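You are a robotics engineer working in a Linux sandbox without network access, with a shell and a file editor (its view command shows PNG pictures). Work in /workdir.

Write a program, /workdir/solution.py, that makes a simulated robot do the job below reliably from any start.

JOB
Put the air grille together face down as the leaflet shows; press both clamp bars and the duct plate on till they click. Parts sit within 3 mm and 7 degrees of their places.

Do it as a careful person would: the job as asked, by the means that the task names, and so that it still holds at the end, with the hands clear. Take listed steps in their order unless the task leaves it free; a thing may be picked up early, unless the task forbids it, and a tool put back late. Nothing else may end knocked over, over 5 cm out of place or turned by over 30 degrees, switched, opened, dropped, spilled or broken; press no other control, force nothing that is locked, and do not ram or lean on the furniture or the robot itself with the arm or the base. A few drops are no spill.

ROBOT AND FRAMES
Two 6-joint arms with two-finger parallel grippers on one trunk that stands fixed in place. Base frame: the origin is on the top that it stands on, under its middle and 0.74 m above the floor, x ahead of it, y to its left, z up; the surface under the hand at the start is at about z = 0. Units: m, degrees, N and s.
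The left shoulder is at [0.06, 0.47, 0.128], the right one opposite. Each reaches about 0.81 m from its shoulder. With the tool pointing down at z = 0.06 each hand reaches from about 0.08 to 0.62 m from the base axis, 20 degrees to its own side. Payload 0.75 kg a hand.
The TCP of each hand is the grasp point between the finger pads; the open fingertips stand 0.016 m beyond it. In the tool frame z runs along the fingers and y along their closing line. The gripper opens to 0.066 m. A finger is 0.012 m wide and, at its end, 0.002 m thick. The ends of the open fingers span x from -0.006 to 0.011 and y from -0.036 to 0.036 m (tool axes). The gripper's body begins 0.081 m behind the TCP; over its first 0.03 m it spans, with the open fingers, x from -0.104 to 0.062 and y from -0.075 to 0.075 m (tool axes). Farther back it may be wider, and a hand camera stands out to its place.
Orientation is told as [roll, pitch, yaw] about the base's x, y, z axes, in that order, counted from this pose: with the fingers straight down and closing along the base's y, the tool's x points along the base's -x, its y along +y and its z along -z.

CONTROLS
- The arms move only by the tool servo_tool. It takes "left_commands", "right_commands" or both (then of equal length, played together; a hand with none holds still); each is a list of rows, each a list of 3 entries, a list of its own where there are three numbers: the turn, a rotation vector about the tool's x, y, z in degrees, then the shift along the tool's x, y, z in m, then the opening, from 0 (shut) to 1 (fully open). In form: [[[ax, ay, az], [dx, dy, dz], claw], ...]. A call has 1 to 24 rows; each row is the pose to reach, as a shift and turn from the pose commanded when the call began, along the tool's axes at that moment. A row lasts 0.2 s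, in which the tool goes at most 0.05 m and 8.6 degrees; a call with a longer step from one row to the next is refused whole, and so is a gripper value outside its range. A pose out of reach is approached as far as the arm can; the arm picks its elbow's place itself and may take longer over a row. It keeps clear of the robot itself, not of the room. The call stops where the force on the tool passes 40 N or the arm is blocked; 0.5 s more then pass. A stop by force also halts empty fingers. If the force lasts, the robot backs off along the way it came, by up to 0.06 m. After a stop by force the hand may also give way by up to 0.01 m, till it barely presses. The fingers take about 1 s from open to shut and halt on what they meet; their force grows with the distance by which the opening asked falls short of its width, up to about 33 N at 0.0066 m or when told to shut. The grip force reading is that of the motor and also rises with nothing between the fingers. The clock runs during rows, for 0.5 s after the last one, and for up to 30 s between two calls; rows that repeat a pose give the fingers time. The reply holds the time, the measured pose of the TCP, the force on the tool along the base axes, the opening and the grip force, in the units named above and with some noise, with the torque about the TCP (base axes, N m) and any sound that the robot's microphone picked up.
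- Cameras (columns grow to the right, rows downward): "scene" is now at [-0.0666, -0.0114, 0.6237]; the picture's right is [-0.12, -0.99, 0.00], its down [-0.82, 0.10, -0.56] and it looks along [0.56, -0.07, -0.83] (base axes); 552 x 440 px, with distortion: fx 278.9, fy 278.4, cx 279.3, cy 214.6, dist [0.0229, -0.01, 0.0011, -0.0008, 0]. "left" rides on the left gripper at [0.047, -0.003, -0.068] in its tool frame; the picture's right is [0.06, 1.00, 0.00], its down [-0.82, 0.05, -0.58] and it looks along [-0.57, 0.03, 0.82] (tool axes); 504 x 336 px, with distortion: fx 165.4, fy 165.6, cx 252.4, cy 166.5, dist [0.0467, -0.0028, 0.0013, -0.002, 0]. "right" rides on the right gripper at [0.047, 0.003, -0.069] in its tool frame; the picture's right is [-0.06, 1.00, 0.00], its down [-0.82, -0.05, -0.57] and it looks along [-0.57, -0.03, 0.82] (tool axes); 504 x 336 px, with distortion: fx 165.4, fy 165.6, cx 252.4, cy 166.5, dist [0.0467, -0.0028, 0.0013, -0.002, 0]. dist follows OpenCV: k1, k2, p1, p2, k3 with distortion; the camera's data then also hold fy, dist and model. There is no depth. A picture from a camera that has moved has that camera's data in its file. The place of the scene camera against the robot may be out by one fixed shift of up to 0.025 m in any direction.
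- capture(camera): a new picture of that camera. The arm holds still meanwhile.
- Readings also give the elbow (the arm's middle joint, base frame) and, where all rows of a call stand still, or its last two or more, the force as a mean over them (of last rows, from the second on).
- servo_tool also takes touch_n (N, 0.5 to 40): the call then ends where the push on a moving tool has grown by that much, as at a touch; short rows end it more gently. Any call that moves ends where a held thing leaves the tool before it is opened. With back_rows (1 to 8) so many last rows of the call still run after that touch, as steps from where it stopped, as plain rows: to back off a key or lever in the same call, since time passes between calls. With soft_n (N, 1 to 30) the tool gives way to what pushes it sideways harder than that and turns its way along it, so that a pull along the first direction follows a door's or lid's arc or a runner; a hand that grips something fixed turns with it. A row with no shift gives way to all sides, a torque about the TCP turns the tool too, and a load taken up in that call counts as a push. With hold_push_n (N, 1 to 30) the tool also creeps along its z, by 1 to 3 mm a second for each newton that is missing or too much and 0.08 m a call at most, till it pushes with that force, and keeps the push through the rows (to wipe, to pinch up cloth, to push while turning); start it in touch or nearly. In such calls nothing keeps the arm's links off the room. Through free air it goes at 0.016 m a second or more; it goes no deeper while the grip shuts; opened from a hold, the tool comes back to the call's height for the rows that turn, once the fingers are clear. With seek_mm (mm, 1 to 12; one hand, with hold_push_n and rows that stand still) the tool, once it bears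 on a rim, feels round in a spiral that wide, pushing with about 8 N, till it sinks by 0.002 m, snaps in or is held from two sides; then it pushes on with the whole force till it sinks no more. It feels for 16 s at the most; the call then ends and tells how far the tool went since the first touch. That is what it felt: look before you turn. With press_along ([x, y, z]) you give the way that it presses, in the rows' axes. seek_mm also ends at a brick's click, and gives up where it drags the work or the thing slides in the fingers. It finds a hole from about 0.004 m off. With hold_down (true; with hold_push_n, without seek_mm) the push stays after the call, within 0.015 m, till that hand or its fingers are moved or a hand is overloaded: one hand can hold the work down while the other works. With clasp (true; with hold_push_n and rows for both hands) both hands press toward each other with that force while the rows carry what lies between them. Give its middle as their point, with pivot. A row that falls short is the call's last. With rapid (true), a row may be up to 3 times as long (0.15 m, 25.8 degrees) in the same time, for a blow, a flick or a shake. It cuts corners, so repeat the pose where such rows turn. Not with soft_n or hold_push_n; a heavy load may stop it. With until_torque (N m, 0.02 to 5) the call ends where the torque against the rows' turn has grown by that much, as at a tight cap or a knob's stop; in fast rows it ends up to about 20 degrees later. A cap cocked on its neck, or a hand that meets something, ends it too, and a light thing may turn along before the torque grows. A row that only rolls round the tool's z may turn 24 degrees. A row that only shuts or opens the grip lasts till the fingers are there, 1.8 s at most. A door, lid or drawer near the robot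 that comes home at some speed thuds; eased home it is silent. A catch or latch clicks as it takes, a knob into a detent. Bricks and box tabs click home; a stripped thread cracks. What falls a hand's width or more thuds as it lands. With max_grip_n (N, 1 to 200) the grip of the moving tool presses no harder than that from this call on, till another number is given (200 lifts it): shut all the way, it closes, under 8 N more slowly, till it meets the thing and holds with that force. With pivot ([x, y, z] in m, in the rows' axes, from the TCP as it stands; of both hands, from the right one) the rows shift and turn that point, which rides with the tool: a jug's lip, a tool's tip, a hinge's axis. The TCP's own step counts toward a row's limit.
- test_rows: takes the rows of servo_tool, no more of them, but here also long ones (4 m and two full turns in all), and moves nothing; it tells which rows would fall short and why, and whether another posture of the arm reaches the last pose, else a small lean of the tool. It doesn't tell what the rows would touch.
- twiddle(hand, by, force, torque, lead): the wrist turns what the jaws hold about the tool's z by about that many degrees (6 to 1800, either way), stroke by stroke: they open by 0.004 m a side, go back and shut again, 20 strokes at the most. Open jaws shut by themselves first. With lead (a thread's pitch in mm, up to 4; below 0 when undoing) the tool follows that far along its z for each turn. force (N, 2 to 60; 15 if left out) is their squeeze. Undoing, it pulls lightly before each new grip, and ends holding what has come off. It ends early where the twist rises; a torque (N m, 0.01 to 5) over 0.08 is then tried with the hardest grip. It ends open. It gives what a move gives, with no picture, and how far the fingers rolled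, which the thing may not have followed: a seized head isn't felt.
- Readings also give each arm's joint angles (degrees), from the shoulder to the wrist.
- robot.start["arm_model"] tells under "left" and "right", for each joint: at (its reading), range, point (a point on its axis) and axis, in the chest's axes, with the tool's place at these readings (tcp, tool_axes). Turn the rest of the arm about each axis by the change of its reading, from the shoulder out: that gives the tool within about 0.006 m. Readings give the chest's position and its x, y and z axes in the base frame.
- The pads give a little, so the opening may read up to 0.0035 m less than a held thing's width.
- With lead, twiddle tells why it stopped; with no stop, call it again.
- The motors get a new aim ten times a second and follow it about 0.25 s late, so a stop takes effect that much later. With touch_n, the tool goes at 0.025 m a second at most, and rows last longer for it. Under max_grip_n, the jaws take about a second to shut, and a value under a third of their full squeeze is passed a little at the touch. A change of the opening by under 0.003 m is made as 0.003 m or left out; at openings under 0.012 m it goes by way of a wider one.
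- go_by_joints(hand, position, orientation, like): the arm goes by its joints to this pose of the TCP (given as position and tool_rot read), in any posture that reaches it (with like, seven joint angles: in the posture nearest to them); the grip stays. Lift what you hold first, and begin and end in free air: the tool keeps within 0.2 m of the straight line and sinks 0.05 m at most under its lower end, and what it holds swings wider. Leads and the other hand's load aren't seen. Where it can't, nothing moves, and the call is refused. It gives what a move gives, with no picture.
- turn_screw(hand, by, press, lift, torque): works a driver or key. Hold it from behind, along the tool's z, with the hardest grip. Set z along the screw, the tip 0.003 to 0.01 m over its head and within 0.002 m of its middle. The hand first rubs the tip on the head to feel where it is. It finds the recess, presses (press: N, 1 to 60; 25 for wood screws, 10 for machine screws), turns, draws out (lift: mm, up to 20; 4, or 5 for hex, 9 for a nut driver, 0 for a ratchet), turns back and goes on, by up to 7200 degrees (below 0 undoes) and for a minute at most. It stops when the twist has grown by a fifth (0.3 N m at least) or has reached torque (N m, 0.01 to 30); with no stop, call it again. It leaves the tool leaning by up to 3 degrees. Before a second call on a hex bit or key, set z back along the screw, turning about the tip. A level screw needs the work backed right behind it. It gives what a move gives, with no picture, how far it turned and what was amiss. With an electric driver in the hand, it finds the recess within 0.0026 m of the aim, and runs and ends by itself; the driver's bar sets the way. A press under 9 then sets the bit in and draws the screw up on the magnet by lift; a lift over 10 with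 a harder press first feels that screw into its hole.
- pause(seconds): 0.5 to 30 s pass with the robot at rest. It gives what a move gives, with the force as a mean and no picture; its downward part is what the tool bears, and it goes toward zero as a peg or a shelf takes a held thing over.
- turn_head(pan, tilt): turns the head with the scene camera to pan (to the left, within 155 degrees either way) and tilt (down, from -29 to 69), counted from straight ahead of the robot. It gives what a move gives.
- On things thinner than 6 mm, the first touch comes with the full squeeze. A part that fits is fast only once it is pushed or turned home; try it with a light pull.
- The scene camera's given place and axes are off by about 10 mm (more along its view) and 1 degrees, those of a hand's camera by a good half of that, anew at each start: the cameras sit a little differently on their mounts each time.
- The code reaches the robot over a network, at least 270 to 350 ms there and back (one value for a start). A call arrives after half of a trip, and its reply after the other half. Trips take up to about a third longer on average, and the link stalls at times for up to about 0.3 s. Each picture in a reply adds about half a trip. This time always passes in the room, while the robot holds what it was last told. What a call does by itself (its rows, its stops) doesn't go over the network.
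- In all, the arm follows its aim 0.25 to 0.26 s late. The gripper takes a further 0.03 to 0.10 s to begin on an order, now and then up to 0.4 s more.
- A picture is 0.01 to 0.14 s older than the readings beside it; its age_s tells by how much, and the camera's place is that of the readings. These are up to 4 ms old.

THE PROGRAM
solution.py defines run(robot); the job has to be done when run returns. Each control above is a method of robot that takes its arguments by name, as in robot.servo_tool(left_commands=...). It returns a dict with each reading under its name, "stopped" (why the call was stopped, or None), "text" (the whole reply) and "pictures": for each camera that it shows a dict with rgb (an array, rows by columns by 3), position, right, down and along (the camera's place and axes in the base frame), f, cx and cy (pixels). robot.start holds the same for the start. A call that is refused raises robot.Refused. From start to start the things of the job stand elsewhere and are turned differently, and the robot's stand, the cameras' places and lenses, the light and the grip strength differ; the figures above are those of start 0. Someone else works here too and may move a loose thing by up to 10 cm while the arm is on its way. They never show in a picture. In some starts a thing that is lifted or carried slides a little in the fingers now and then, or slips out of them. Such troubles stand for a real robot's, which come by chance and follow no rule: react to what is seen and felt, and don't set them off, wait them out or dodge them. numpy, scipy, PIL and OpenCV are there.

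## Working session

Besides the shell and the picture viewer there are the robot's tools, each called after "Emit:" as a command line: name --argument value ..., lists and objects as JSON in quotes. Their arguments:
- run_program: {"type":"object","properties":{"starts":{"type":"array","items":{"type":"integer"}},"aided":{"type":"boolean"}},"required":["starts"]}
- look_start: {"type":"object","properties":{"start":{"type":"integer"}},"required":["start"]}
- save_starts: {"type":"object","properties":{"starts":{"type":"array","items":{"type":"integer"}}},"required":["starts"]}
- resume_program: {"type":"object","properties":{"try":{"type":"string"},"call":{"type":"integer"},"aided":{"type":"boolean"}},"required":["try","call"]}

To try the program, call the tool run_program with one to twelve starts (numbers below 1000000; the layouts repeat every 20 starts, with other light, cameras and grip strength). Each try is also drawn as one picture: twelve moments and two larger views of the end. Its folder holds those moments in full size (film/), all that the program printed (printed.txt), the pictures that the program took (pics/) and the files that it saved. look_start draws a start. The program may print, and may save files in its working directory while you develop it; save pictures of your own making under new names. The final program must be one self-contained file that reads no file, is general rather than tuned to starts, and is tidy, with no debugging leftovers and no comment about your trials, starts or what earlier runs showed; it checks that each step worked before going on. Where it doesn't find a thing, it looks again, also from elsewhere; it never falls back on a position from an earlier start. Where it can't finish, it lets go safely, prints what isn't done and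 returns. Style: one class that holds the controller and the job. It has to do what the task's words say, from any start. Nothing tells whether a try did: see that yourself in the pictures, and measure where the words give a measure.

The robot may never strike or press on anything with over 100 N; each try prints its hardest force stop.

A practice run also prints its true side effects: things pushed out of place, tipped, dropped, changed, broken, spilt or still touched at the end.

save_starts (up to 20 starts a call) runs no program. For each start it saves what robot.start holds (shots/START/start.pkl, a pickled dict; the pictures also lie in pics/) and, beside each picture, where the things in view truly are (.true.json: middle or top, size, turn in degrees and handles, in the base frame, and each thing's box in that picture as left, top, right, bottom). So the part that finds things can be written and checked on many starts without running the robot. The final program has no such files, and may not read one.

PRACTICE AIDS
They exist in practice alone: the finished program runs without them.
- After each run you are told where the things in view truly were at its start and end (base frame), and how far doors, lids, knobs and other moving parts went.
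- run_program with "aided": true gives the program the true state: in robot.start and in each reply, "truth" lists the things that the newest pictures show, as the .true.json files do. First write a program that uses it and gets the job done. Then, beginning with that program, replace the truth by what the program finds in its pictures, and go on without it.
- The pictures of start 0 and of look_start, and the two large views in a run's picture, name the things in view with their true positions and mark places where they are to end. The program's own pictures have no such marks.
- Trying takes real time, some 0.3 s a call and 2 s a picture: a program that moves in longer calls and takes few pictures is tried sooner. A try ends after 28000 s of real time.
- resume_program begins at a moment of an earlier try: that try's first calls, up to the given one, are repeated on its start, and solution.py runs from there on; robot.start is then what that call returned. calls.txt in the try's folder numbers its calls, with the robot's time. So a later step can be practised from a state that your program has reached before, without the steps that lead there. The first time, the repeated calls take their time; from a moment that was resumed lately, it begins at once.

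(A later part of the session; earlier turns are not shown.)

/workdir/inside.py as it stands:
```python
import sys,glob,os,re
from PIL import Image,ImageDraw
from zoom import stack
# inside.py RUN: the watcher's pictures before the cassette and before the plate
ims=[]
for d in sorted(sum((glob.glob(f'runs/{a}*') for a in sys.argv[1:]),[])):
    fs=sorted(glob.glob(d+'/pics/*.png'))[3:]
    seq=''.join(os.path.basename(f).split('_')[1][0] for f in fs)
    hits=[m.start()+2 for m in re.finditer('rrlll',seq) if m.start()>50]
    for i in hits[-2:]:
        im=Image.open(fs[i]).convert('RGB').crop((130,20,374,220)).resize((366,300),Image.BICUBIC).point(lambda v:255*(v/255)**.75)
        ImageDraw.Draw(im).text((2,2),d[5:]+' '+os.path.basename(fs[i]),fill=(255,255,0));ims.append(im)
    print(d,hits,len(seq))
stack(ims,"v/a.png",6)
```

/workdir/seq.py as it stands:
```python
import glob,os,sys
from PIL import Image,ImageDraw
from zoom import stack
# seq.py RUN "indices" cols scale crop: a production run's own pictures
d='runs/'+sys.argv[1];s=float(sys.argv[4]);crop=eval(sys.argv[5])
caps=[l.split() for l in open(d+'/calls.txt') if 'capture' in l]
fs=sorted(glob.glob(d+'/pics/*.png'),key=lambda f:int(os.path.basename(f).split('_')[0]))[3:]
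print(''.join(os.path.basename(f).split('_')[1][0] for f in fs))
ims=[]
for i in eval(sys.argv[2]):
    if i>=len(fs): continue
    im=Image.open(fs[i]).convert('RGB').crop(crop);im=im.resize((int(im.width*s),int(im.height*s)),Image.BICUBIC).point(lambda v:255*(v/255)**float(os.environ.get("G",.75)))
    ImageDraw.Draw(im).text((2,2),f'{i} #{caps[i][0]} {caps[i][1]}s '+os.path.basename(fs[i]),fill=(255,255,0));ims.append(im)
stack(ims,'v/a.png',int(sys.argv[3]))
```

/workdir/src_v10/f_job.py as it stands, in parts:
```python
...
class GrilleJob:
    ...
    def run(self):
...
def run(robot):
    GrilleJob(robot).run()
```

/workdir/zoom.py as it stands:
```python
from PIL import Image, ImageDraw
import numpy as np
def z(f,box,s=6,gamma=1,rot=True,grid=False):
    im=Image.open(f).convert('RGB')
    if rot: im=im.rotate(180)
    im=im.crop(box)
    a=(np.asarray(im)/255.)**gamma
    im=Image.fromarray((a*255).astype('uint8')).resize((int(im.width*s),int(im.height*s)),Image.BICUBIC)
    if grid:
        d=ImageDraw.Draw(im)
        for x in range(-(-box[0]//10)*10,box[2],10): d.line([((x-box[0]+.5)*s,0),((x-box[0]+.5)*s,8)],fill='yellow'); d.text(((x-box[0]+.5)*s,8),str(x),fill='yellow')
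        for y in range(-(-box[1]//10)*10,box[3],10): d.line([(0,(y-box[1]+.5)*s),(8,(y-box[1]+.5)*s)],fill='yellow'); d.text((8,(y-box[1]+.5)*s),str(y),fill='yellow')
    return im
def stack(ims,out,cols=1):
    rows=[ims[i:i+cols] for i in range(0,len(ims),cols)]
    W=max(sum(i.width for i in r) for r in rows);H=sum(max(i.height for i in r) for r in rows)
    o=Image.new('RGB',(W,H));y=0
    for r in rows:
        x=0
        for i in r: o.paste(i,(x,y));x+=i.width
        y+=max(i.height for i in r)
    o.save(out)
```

View /workdir/v/a.png

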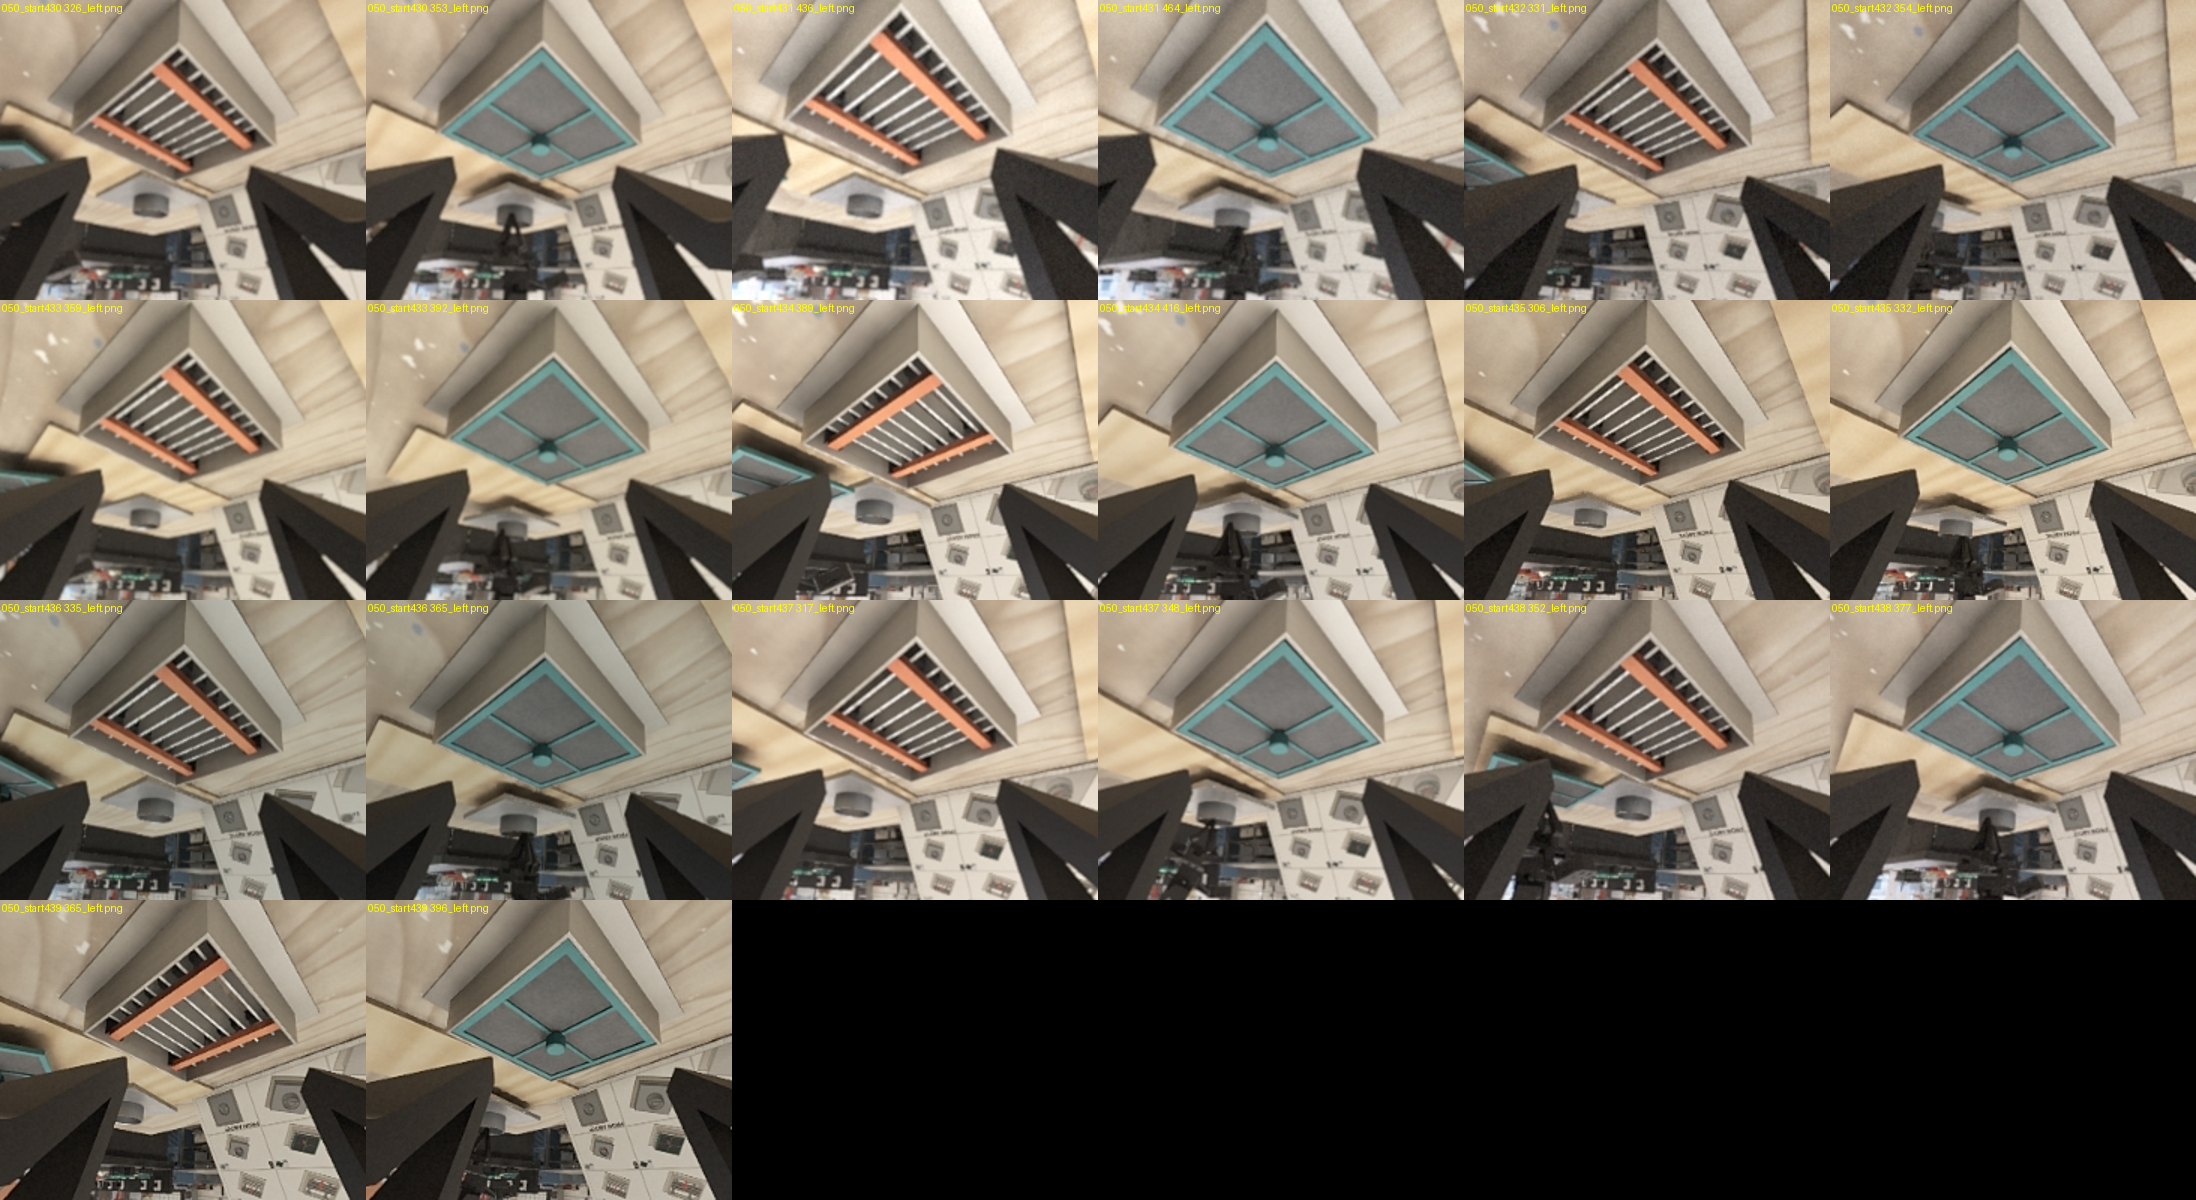

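Emit:
run_program --starts '[440,441,442,443,444,445,446,447,448,449]'

```text
start 440: the program ran to its end; ended at 820 s after 393 calls; force stops 0; side effects: none; picture: runs/051_start440/film.png
truly, at the start (base frame, m): grille frame middle [0.335, 0.02, 0.022], turned -84.0 degrees; grille slat middle [0.225, 0.27, 0.019], turned -90.0 degrees; grille slat middle [0.253, 0.27, 0.019], turned -90.0 degrees; grille slat middle [0.281, 0.27, 0.019], turned -90.0 degrees; grille slat middle [0.309, 0.27, 0.019], turned -90.0 degrees; grille slat middle [0.337, 0.27, 0.019], turned -90.0 degrees; grille slat middle [0.365, 0.27, 0.019], turned -90.0 degrees; grille slat middle [0.393, 0.27, 0.019], turned -90.0 degrees; filter cassette middle [0.237, -0.291, 0.021], turned 123.0 degrees; draught shutter middle [0.537, 0.302, 0.028], turned -70.0 degrees; clamp bar middle [0.427, 0.27, 0.014], turned 0.0 degrees; clamp bar middle [0.459, 0.27, 0.014], turned 0.0 degrees; duct plate middle [0.485, -0.225, 0.032], turned -90.0 degrees; grille filter board middle [0.39, -0.225, 0.005], turned -90.0 degrees; grille slat board middle [0.38, 0.27, 0.009], turned -90.0 degrees; air grille leaflet middle [0.676, 0.02, 0.133], turned -90.0 degrees
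truly, at the end (base frame, m): grille frame middle [0.338, 0.016, 0.022], turned -84.0 degrees; draught shutter middle [0.338, 0.016, 0.079], turned -83.0 degrees; duct plate middle [0.338, 0.016, 0.059], turned -174.0 degrees; grille slat board middle [0.381, 0.27, 0.009], turned -90.0 degrees; grille filter board middle [0.39, -0.225, 0.005], turned -90.0 degrees
The grille is assembled.

start 441: the program ran to its end; ended at 1116 s after 511 calls; force stops 0; side effects: none; picture: runs/051_start441/film.png
truly, at the start (base frame, m): grille frame middle [0.37, 0.02, 0.022], turned 2.0 degrees; grille slat middle [0.219, 0.288, 0.019], turned -95.0 degrees; grille slat middle [0.247, 0.285, 0.019], turned -95.0 degrees; grille slat middle [0.275, 0.283, 0.019], turned -95.0 degrees; grille slat middle [0.303, 0.28, 0.019], turned -95.0 degrees; grille slat middle [0.331, 0.278, 0.019], turned -95.0 degrees; grille slat middle [0.359, 0.276, 0.019], turned -95.0 degrees; grille slat middle [0.387, 0.273, 0.019], turned -95.0 degrees; filter cassette middle [0.25, -0.293, 0.021], turned -179.0 degrees; draught shutter middle [0.523, 0.301, 0.028], turned 2.0 degrees; clamp bar middle [0.42, 0.27, 0.014], turned -5.0 degrees; clamp bar middle [0.468, 0.136, 0.005], turned -95.0 degrees; duct plate middle [0.485, -0.225, 0.032], turned -90.0 degrees; grille filter board middle [0.39, -0.225, 0.005], turned -90.0 degrees; grille slat board middle [0.374, 0.274, 0.009], turned -95.0 degrees; air grille leaflet middle [0.676, 0.02, 0.133], turned -90.0 degrees
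truly, at the end (base frame, m): grille frame middle [0.381, 0.01, 0.022], turned 3.0 degrees; draught shutter middle [0.381, 0.01, 0.079], turned 2.0 degrees; duct plate middle [0.381, 0.01, 0.059], turned -176.0 degrees; grille slat board middle [0.374, 0.274, 0.009], turned -95.0 degrees; grille filter board middle [0.39, -0.225, 0.005], turned -90.0 degrees
The grille is assembled.

start 442: the program ran to its end; ended at 829 s after 378 calls; force stops 0; side effects: none; picture: runs/051_start442/film.png
truly, at the start (base frame, m): grille frame middle [0.29, 0.009, 0.022], turned -78.0 degrees; grille slat middle [0.168, 0.27, 0.019], turned -86.0 degrees; grille slat middle [0.196, 0.272, 0.019], turned -86.0 degrees; grille slat middle [0.224, 0.274, 0.019], turned -86.0 degrees; grille slat middle [0.252, 0.276, 0.019], turned -86.0 degrees; grille slat middle [0.28, 0.277, 0.019], turned -86.0 degrees; grille slat middle [0.308, 0.279, 0.019], turned -86.0 degrees; grille slat middle [0.336, 0.281, 0.019], turned -86.0 degrees; filter cassette middle [0.247, -0.25, 0.021], turned -89.0 degrees; draught shutter middle [0.46, 0.288, 0.028], turned -86.0 degrees; clamp bar middle [0.37, 0.283, 0.014], turned 4.0 degrees; clamp bar middle [0.402, 0.285, 0.014], turned 4.0 degrees; duct plate middle [0.442, -0.247, 0.032], turned -89.0 degrees; grille filter board middle [0.347, -0.249, 0.005], turned -89.0 degrees; grille slat board middle [0.323, 0.28, 0.009], turned -86.0 degrees; air grille leaflet middle [0.628, 0.002, 0.133], turned -89.0 degrees
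truly, at the end (base frame, m): grille frame middle [0.292, 0.005, 0.022], turned -77.0 degrees; draught shutter middle [0.291, 0.004, 0.079], turned -76.0 degrees; duct plate middle [0.292, 0.005, 0.059], turned -77.0 degrees; grille slat board middle [0.323, 0.28, 0.009], turned -86.0 degrees; grille filter board middle [0.347, -0.249, 0.005], turned -89.0 degrees
The grille is assembled.

start 443: the program ran to its end; ended at 1356 s after 589 calls; force stops 0; side effects: none; picture: runs/051_start443/film.png
truly, at the start (base frame, m): grille frame middle [0.295, 0.017, 0.022], turned 2.0 degrees; grille slat middle [0.225, 0.27, 0.019], turned -90.0 degrees; grille slat middle [0.253, 0.27, 0.019], turned -90.0 degrees; grille slat middle [0.281, 0.27, 0.019], turned -90.0 degrees; grille slat middle [0.309, 0.27, 0.019], turned -90.0 degrees; grille slat middle [0.337, 0.27, 0.019], turned -90.0 degrees; grille slat middle [0.365, 0.27, 0.019], turned -90.0 degrees; grille slat middle [0.393, 0.27, 0.019], turned -90.0 degrees; filter cassette middle [0.227, -0.236, 0.021], turned -75.0 degrees; draught shutter middle [0.569, 0.324, 0.026], turned 94.0 degrees; clamp bar middle [0.427, 0.27, 0.014], turned 0.0 degrees; clamp bar middle [0.459, 0.27, 0.014], turned 0.0 degrees; duct plate middle [0.487, -0.222, 0.032], turned -90.0 degrees; grille filter board middle [0.392, -0.221, 0.005], turned -90.0 degrees; grille slat board middle [0.38, 0.27, 0.009], turned -90.0 degrees; air grille leaflet middle [0.679, 0.023, 0.133], turned -90.0 degrees
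truly, at the end (base frame, m): grille frame middle [0.305, 0.027, 0.022], turned 3.0 degrees; draught shutter middle [0.305, 0.027, 0.079], turned -178.0 degrees; duct plate middle [0.305, 0.027, 0.059], turned -87.0 degrees; grille slat board middle [0.381, 0.27, 0.009], turned -90.0 degrees; grille filter board middle [0.392, -0.221, 0.005], turned -90.0 degrees
the clamp bar did not go in
the clamp bar did not go in
stopped in row 5 (left hand): the held thing left the tool; the commanded pose is now the measured one
The grille is assembled.

start 444: the program ran to its end; ended at 1224 s after 540 calls; force stops 0; side effects: none; picture: runs/051_start444/film.png
truly, at the start (base frame, m): grille frame middle [0.292, -0.018, 0.022], turned -83.0 degrees; grille slat middle [0.166, 0.238, 0.019], turned -89.0 degrees; grille slat middle [0.194, 0.239, 0.019], turned -89.0 degrees; grille slat middle [0.222, 0.239, 0.019], turned -89.0 degrees; grille slat middle [0.25, 0.239, 0.019], turned -89.0 degrees; grille slat middle [0.278, 0.24, 0.019], turned -89.0 degrees; grille slat middle [0.306, 0.24, 0.019], turned -89.0 degrees; grille slat middle [0.334, 0.24, 0.019], turned -89.0 degrees; filter cassette middle [0.198, -0.26, 0.021], turned -23.0 degrees; draught shutter middle [0.481, 0.264, 0.028], turned -170.0 degrees; clamp bar middle [0.368, 0.241, 0.014], turned 1.0 degrees; clamp bar middle [0.4, 0.241, 0.014], turned 1.0 degrees; duct plate middle [0.435, -0.275, 0.032], turned -90.0 degrees; grille slat board middle [0.321, 0.24, 0.009], turned -89.0 degrees; grille filter board middle [0.34, -0.275, 0.005], turned -90.0 degrees; air grille leaflet middle [0.626, -0.03, 0.133], turned -90.0 degrees
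truly, at the end (base frame, m): grille frame middle [0.3, -0.029, 0.022], turned -84.0 degrees; draught shutter middle [0.301, -0.027, 0.079], turned 96.0 degrees; duct plate middle [0.3, -0.029, 0.059], turned -84.0 degrees; grille filter board middle [0.34, -0.275, 0.005], turned -90.0 degrees; grille slat board middle [0.321, 0.24, 0.009], turned -89.0 degrees
stopped in row 5 (left hand): the held thing left the tool; the commanded pose is now the measured one
stopped in row 15 (left hand): the held thing left the tool; the commanded pose is now the measured one
The grille is assembled.

start 445: the program ran to its end; ended at 813 s after 387 calls; force stops 0; side effects: none; picture: runs/051_start445/film.png
truly, at the start (base frame, m): grille frame middle [0.285, -0.029, 0.022], turned -90.0 degrees; grille slat middle [0.171, 0.216, 0.019], turned -89.0 degrees; grille slat middle [0.199, 0.217, 0.019], turned -89.0 degrees; grille slat middle [0.227, 0.217, 0.019], turned -89.0 degrees; grille slat middle [0.255, 0.218, 0.019], turned -89.0 degrees; grille slat middle [0.283, 0.219, 0.019], turned -89.0 degrees; grille slat middle [0.311, 0.22, 0.019], turned -89.0 degrees; grille slat middle [0.339, 0.22, 0.019], turned -89.0 degrees; filter cassette middle [0.24, -0.275, 0.021], turned -90.0 degrees; draught shutter middle [0.469, 0.32, 0.028], turned 67.0 degrees; clamp bar middle [0.373, 0.221, 0.014], turned 1.0 degrees; clamp bar middle [0.405, 0.222, 0.014], turned 1.0 degrees; duct plate middle [0.435, -0.275, 0.032], turned -90.0 degrees; grille slat board middle [0.326, 0.22, 0.009], turned -89.0 degrees; air grille leaflet middle [0.626, -0.03, 0.133], turned -90.0 degrees; grille filter board middle [0.34, -0.275, 0.005],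 turned -90.0 degrees
truly, at the end (base frame, m): grille frame middle [0.289, -0.031, 0.022], turned -90.0 degrees; draught shutter middle [0.289, -0.03, 0.079], turned -90.0 degrees; duct plate middle [0.289, -0.031, 0.059], turned -90.0 degrees; grille filter board middle [0.34, -0.275, 0.005], turned -90.0 degrees; grille slat board middle [0.326, 0.22, 0.009], turned -89.0 degrees
The grille is assembled.

start 446: the program ran to its end; ended at 916 s after 424 calls; force stops 0; side effects: none; picture: runs/051_start446/film.png
truly, at the start (base frame, m): grille frame middle [0.38, -0.033, 0.022], turned -170.0 degrees; grille slat middle [0.22, 0.218, 0.019], turned -88.0 degrees; grille slat middle [0.248, 0.219, 0.019], turned -88.0 degrees; grille slat middle [0.276, 0.22, 0.019], turned -88.0 degrees; grille slat middle [0.304, 0.221, 0.019], turned -88.0 degrees; grille slat middle [0.332, 0.222, 0.019], turned -88.0 degrees; grille slat middle [0.36, 0.222, 0.019], turned -88.0 degrees; grille slat middle [0.388, 0.223, 0.019], turned -88.0 degrees; filter cassette middle [0.227, -0.291, 0.021], turned 175.0 degrees; draught shutter middle [0.56, 0.296, 0.027], turned 132.0 degrees; clamp bar middle [0.422, 0.225, 0.014], turned 2.0 degrees; clamp bar middle [0.454, 0.226, 0.014], turned 2.0 degrees; duct plate middle [0.485, -0.275, 0.032], turned -90.0 degrees; grille slat board middle [0.375, 0.223, 0.009], turned -88.0 degrees; grille filter board middle [0.39, -0.275, 0.005], turned -90.0 degrees; air grille leaflet middle [0.676, -0.03, 0.133], turned -90.0 degrees
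truly, at the end (base frame, m): grille frame middle [0.378, -0.037, 0.022], turned 167.0 degrees; draught shutter middle [0.377, -0.037, 0.079], turned 165.0 degrees; duct plate middle [0.378, -0.037, 0.059], turned -103.0 degrees; grille filter board middle [0.39, -0.275, 0.005], turned -90.0 degrees; grille slat board middle [0.375, 0.223, 0.009], turned -88.0 degrees
The grille is assembled.

start 447: the program ran to its end; ended at 859 s after 393 calls; force stops 0; side effects: none; picture: runs/051_start447/film.png
truly, at the start (base frame, m): grille frame middle [0.312, 0.051, 0.022], turned -100.0 degrees; grille slat middle [0.225, 0.32, 0.019], turned -90.0 degrees; grille slat middle [0.253, 0.32, 0.019], turned -90.0 degrees; grille slat middle [0.281, 0.32, 0.019], turned -90.0 degrees; grille slat middle [0.309, 0.32, 0.019], turned -90.0 degrees; grille slat middle [0.337, 0.32, 0.019], turned -90.0 degrees; grille slat middle [0.365, 0.32, 0.019], turned -90.0 degrees; grille slat middle [0.393, 0.32, 0.019], turned -90.0 degrees; filter cassette middle [0.269, -0.188, 0.021], turned -100.0 degrees; draught shutter middle [0.571, 0.345, 0.026], turned 129.0 degrees; clamp bar middle [0.427, 0.32, 0.014], turned 0.0 degrees; clamp bar middle [0.459, 0.32, 0.014], turned 0.0 degrees; duct plate middle [0.494, -0.206, 0.032], turned -89.0 degrees; grille filter board middle [0.399, -0.208, 0.005], turned -89.0 degrees; grille slat board middle [0.38, 0.32, 0.009], turned -90.0 degrees; air grille leaflet middle [0.681, 0.042, 0.133], turned -89.0 degrees
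truly, at the end (base frame, m): grille frame middle [0.318, 0.045, 0.022], turned -101.0 degrees; draught shutter middle [0.318, 0.046, 0.079], turned 80.0 degrees; duct plate middle [0.318, 0.045, 0.059], turned -11.0 degrees; grille slat board middle [0.38, 0.32, 0.009], turned -90.0 degrees; grille filter board middle [0.399, -0.208, 0.005], turned -89.0 degrees
The grille is assembled.

start 448: the program ran to its end; ended at 878 s after 405 calls; force stops 0; side effects: none; picture: runs/051_start448/film.png
truly, at the start (base frame, m): grille frame middle [0.288, -0.016, 0.022], turned 88.0 degrees; grille slat middle [0.167, 0.275, 0.019], turned -97.0 degrees; grille slat middle [0.195, 0.271, 0.019], turned -97.0 degrees; grille slat middle [0.223, 0.268, 0.019], turned -97.0 degrees; grille slat middle [0.251, 0.264, 0.019], turned -97.0 degrees; grille slat middle [0.279, 0.261, 0.019], turned -97.0 degrees; grille slat middle [0.306, 0.257, 0.019], turned -97.0 degrees; grille slat middle [0.334, 0.254, 0.019], turned -97.0 degrees; filter cassette middle [0.19, -0.254, 0.021], turned -75.0 degrees; draught shutter middle [0.504, 0.282, 0.028], turned 100.0 degrees; clamp bar middle [0.368, 0.249, 0.014], turned -7.0 degrees; clamp bar middle [0.427, 0.311, 0.014], turned -12.0 degrees; duct plate middle [0.435, -0.275, 0.032], turned -90.0 degrees; grille slat board middle [0.321, 0.255, 0.009], turned -97.0 degrees; grille filter board middle [0.34, -0.275, 0.005], turned -90.0 degrees; air grille leaflet middle [0.626, -0.03, 0.133], turned -90.0 degrees
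truly, at the end (base frame, m): grille frame middle [0.291, -0.02, 0.022], turned 87.0 degrees; draught shutter middle [0.292, -0.021, 0.079], turned 88.0 degrees; duct plate middle [0.291, -0.02, 0.059], turned -93.0 degrees; grille filter board middle [0.34, -0.275, 0.005], turned -90.0 degrees; grille slat board middle [0.321, 0.255, 0.009], turned -97.0 degrees
The grille is assembled.

start 449: the program ran to its end; ended at 795 s after 357 calls; force stops 0; side effects: none; picture: runs/051_start449/film.png
truly, at the start (base frame, m): grille frame middle [0.217, 0.023, 0.022], turned -91.0 degrees; grille slat middle [0.113, 0.258, 0.019], turned -85.0 degrees; grille slat middle [0.141, 0.261, 0.019], turned -85.0 degrees; grille slat middle [0.169, 0.263, 0.019], turned -85.0 degrees; grille slat middle [0.197, 0.265, 0.019], turned -85.0 degrees; grille slat middle [0.225, 0.268, 0.019], turned -85.0 degrees; grille slat middle [0.253, 0.27, 0.019], turned -85.0 degrees; grille slat middle [0.281, 0.272, 0.019], turned -85.0 degrees; filter cassette middle [0.14, -0.187, 0.021], turned 171.0 degrees; draught shutter middle [0.429, 0.351, 0.028], turned -89.0 degrees; clamp bar middle [0.315, 0.275, 0.014], turned 5.0 degrees; clamp bar middle [0.422, 0.2, 0.014], turned 161.0 degrees; duct plate middle [0.356, -0.321, 0.032], turned -96.0 degrees; grille filter board middle [0.29, -0.225, 0.005], turned -90.0 degrees; grille slat board middle [0.268, 0.271, 0.009], turned -85.0 degrees
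truly, at the end (base frame, m): grille frame middle [0.218, 0.03, 0.022], turned -92.0 degrees; draught shutter middle [0.217, 0.031, 0.079], turned -92.0 degrees; duct plate middle [0.218, 0.03, 0.059], turned -92.0 degrees; grille slat board middle [0.268, 0.271, 0.009], turned -85.0 degrees; grille filter board middle [0.29, -0.225, 0.005], turned -90.0 degrees
The grille is assembled.
```

```bash
cd /workdir; python inside.py 051; cmp solution.py solution_v10_prod.py && echo same
```

```text
runs/051_start440 [78, 85] 101
runs/051_start441 [86, 96, 103] 119
runs/051_start442 [81, 88] 99
runs/051_start443 [123, 131] 142
runs/051_start444 [96, 106, 113] 126
runs/051_start445 [86, 93] 104
runs/051_start446 [88, 98] 114
runs/051_start447 [76, 85] 101
runs/051_start448 [76, 85, 92] 104
runs/051_start449 [77, 84] 99
same
```

View /workdir/v/a.png

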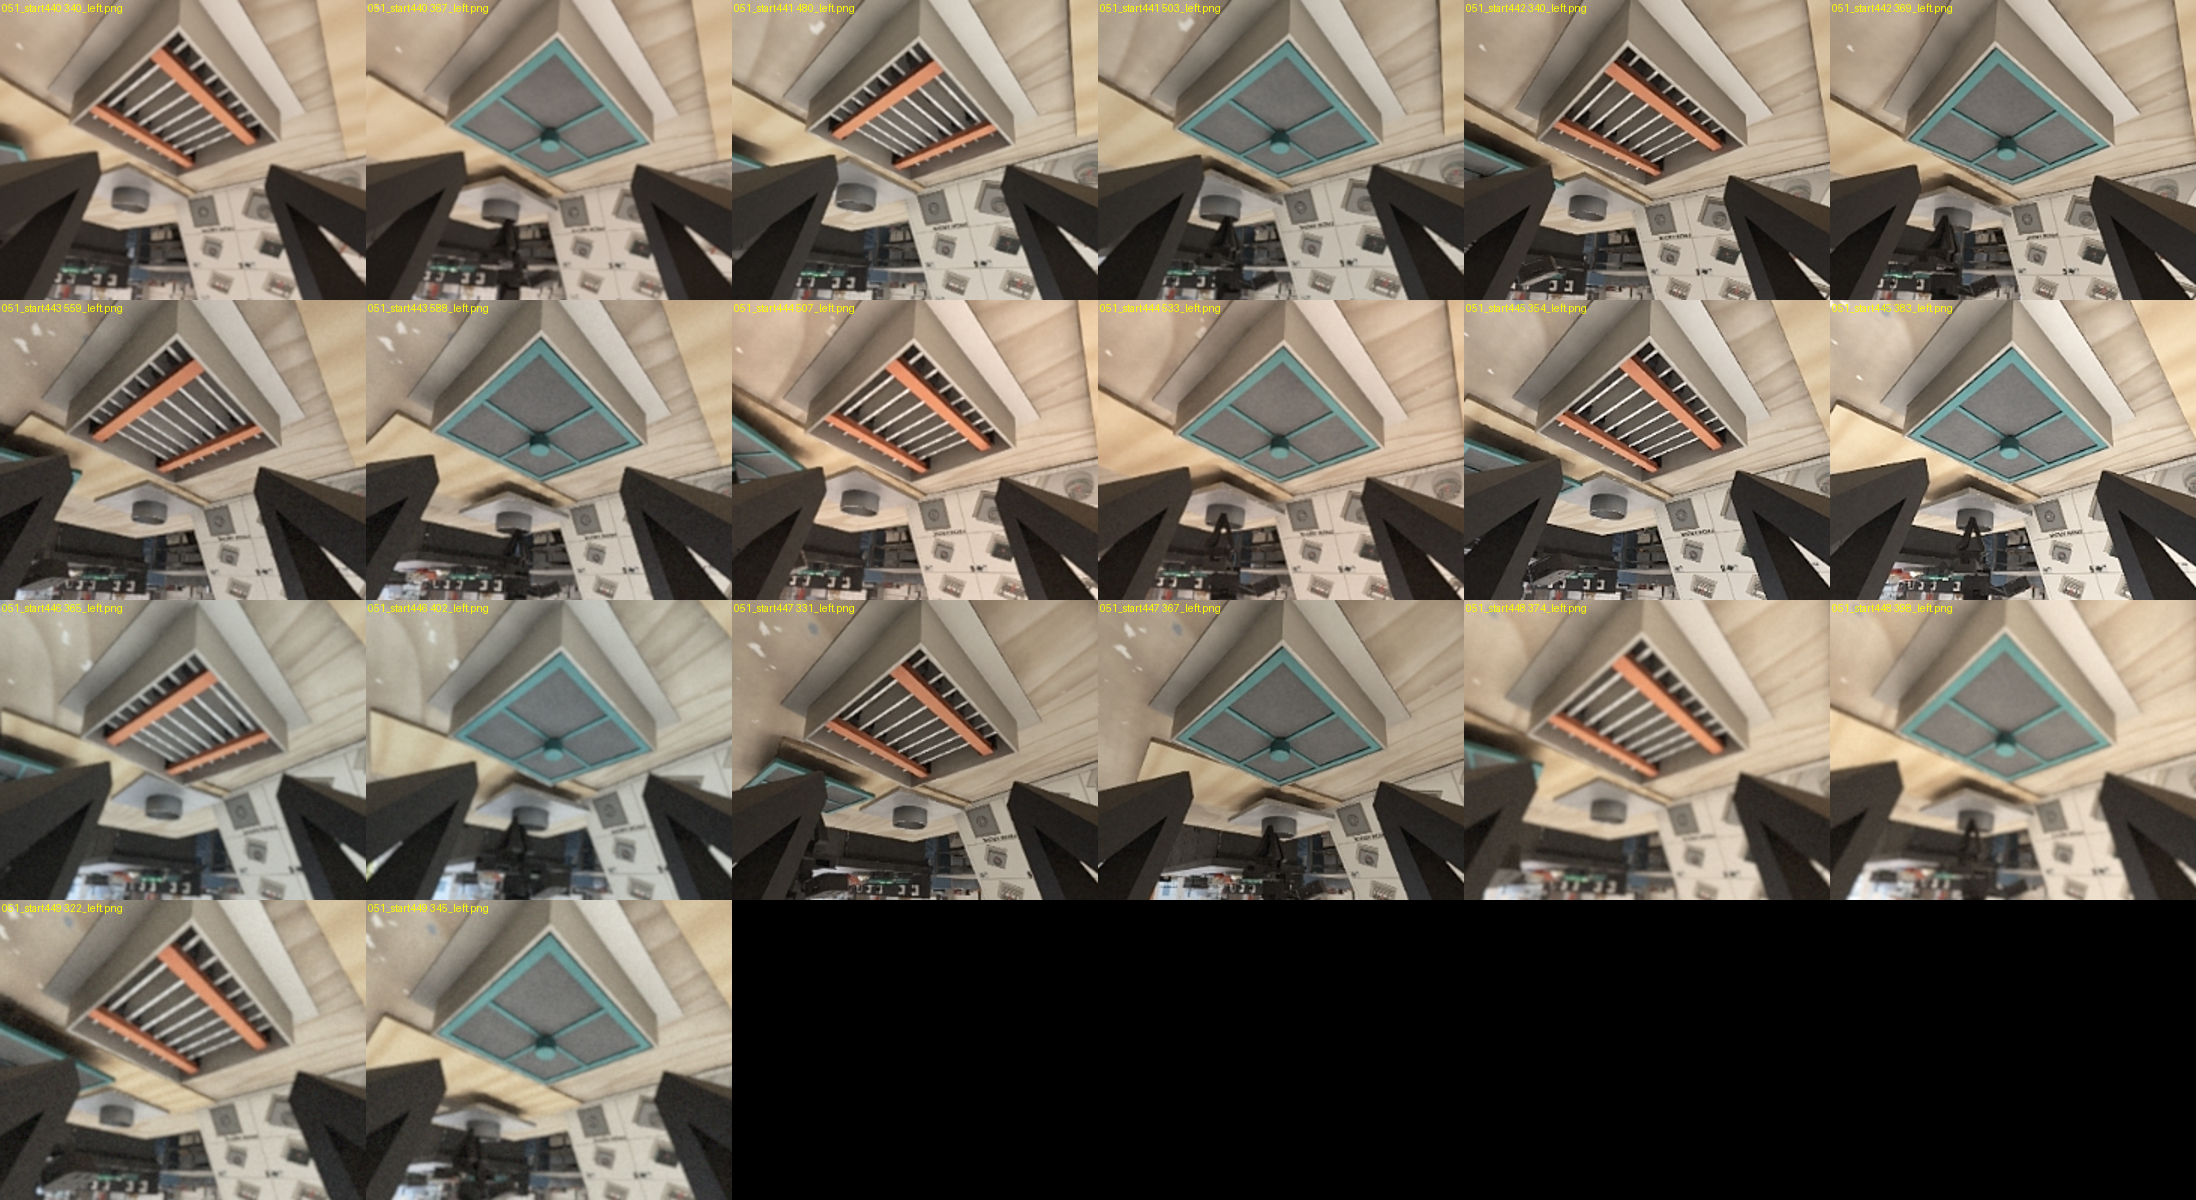

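```bash
cd /workdir; head -5 runs/051_start443/calls.txt; for s in 441 443 444; do echo == $s; grep -n -i "left the\|stopped\|heard\|snap\|thud" runs/051_start$s/calls.txt | cut -c1-200 | head; grep -n go_by_joints runs/051_start$s/calls.txt | cut -c1-60 | tr '\n' ';'; echo; done; python seq.py 051_start443 "range(62,122,2)" 6 0.9 "(80,0,424,240)"
```

```text
1 1.5 s go_by_joints
2 2.6 s go_by_joints
3 5.9 s servo_tool
4 10.3 s servo_tool
5 10.7 s capture
== 441
1:1 1.5 s go_by_joints;2:2 2.5 s go_by_joints;289:289 599.5 s go_by_joints;331:331 686.6 s go_by_joints;356:356 739.9 s go_by_joints;420:420 886.2 s go_by_joints;474:474 1016.8 s go_by_joints;509:509 1110.3 s go_by_joints;510:510 1111.4 s go_by_joints;
== 443
1:1 1.5 s go_by_joints;2:2 2.6 s go_by_joints;241:241 541.9 s go_by_joints;265:265 586.1 s go_by_joints;267:267 589.5 s go_by_joints;310:310 675.7 s go_by_joints;312:312 679.3 s go_by_joints;337:337 755.5 s go_by_joints;338:338 756.6 s go_by_joints;395:395 914.4 s go_by_joints;432:432 989.0 s go_by_joints;496:496 1137.1 s go_by_joints;555:555 1275.5 s go_by_joints;587:587 1349.9 s go_by_joints;588:588 1351.0 s go_by_joints;
== 444
1:1 1.5 s go_by_joints;2:2 2.5 s go_by_joints;175:175 387.6 s go_by_joints;176:176 388.6 s go_by_joints;275:275 616.0 s go_by_joints;288:288 643.8 s go_by_joints;289:289 644.8 s go_by_joints;344:344 780.3 s go_by_joints;373:373 841.5 s go_by_joints;445:445 1005.1 s go_by_joints;507:507 1149.9 s go_by_joints;538:538 1218.1 s go_by_joints;539:539 1219.1 s go_by_joints;
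srrrrlllllllllllllllllllllllllllllllllllllllllllllllllllllllllllllllllllllrllllllllllllllllllllllllrrrrrrrrrrrrllrrrrrrrrrrlllllrrrllllrllllll
```

View /workdir/v/a.png

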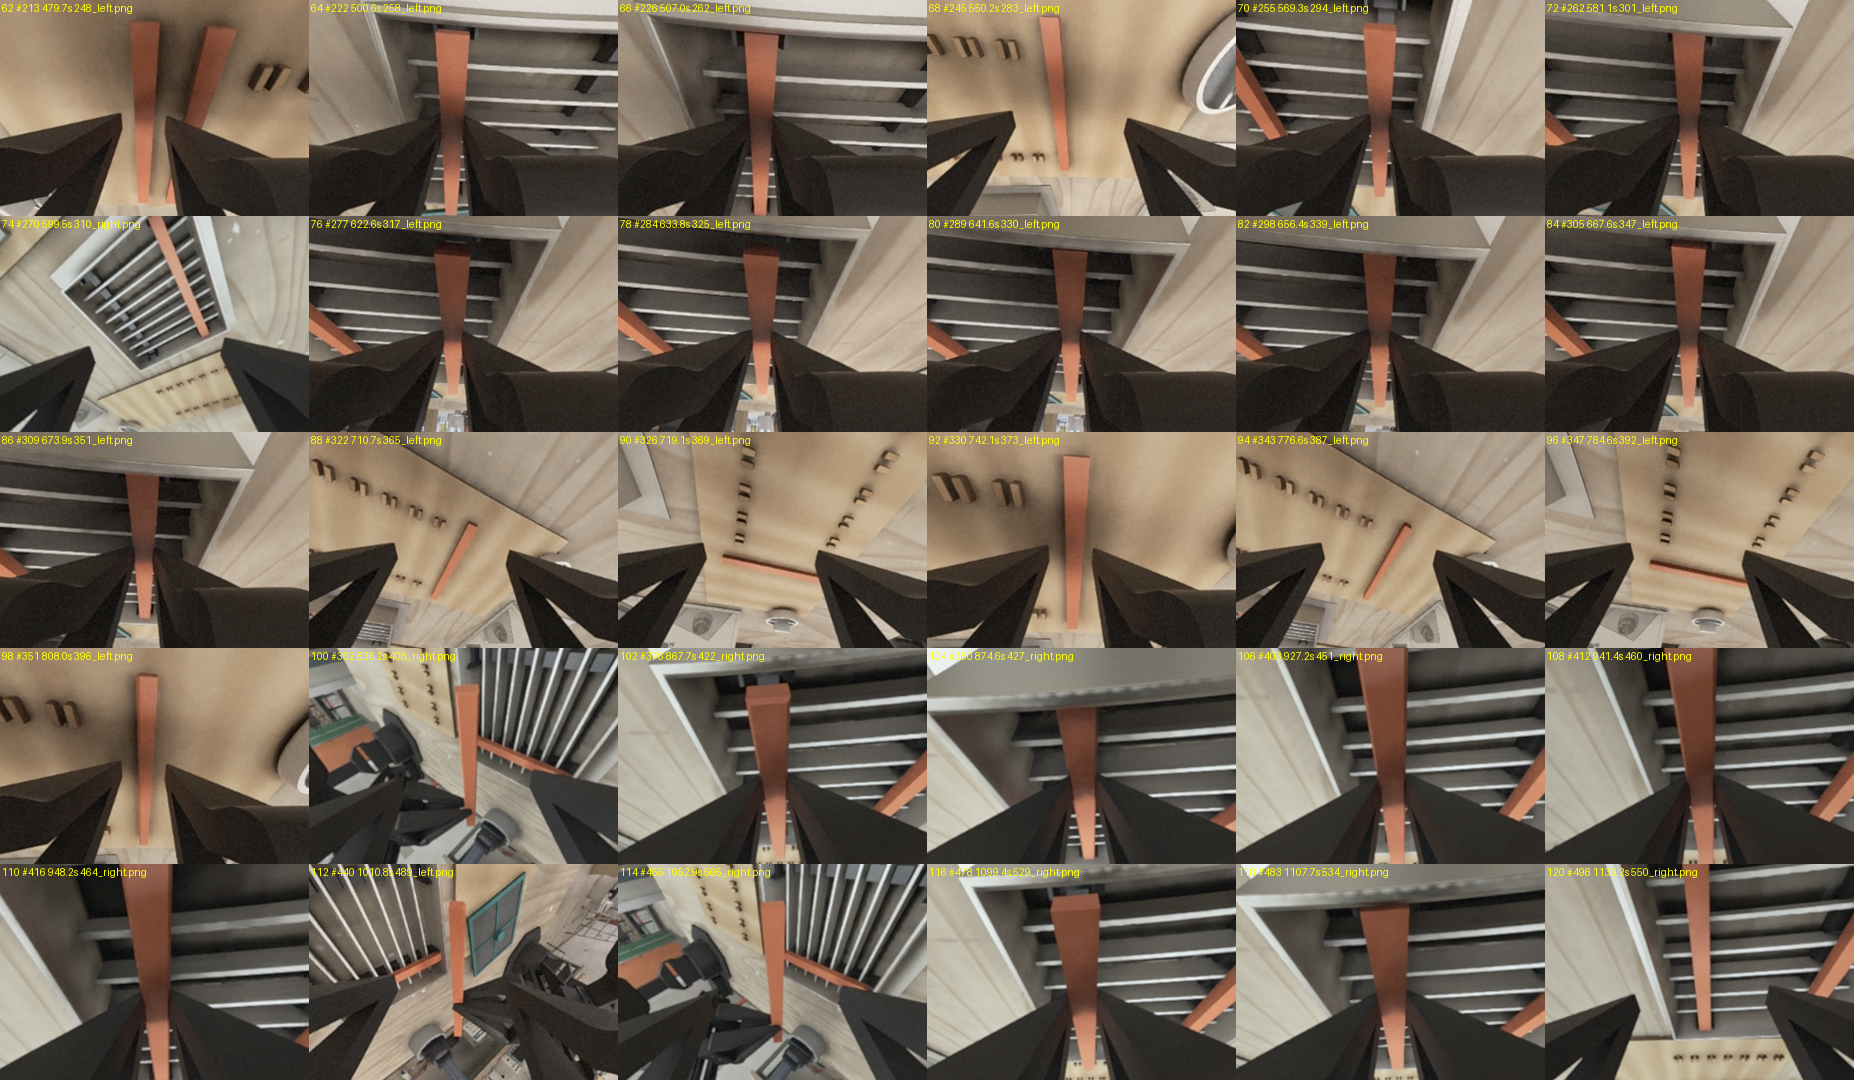

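```bash
cd /workdir; python - <<'E'
import subprocess
from PIL import Image
subprocess.run('python seq.py 051_start444 "list(range(46,58))+list(range(70,88,1))" 6 0.8 "(80,0,424,240)"; cp v/a.png v/b.png; python seq.py 051_start441 "range(56,98,2)" 7 0.75 "(80,0,424,240)"',shell=True)
E
```

```text
srrrrlllllllllllllllllllllllllllllllllllllllllllllrllllllllllllllllllllllllllllrllllllllllllllrrllllllllrrllllrrrlllllrlllllll
srrrrlllllllllllllllllllllllllllllllllllllllllllllllllllllllllllllllllllllllllllllllrrllllllllrrllllrrrlllllrllllllllll
```

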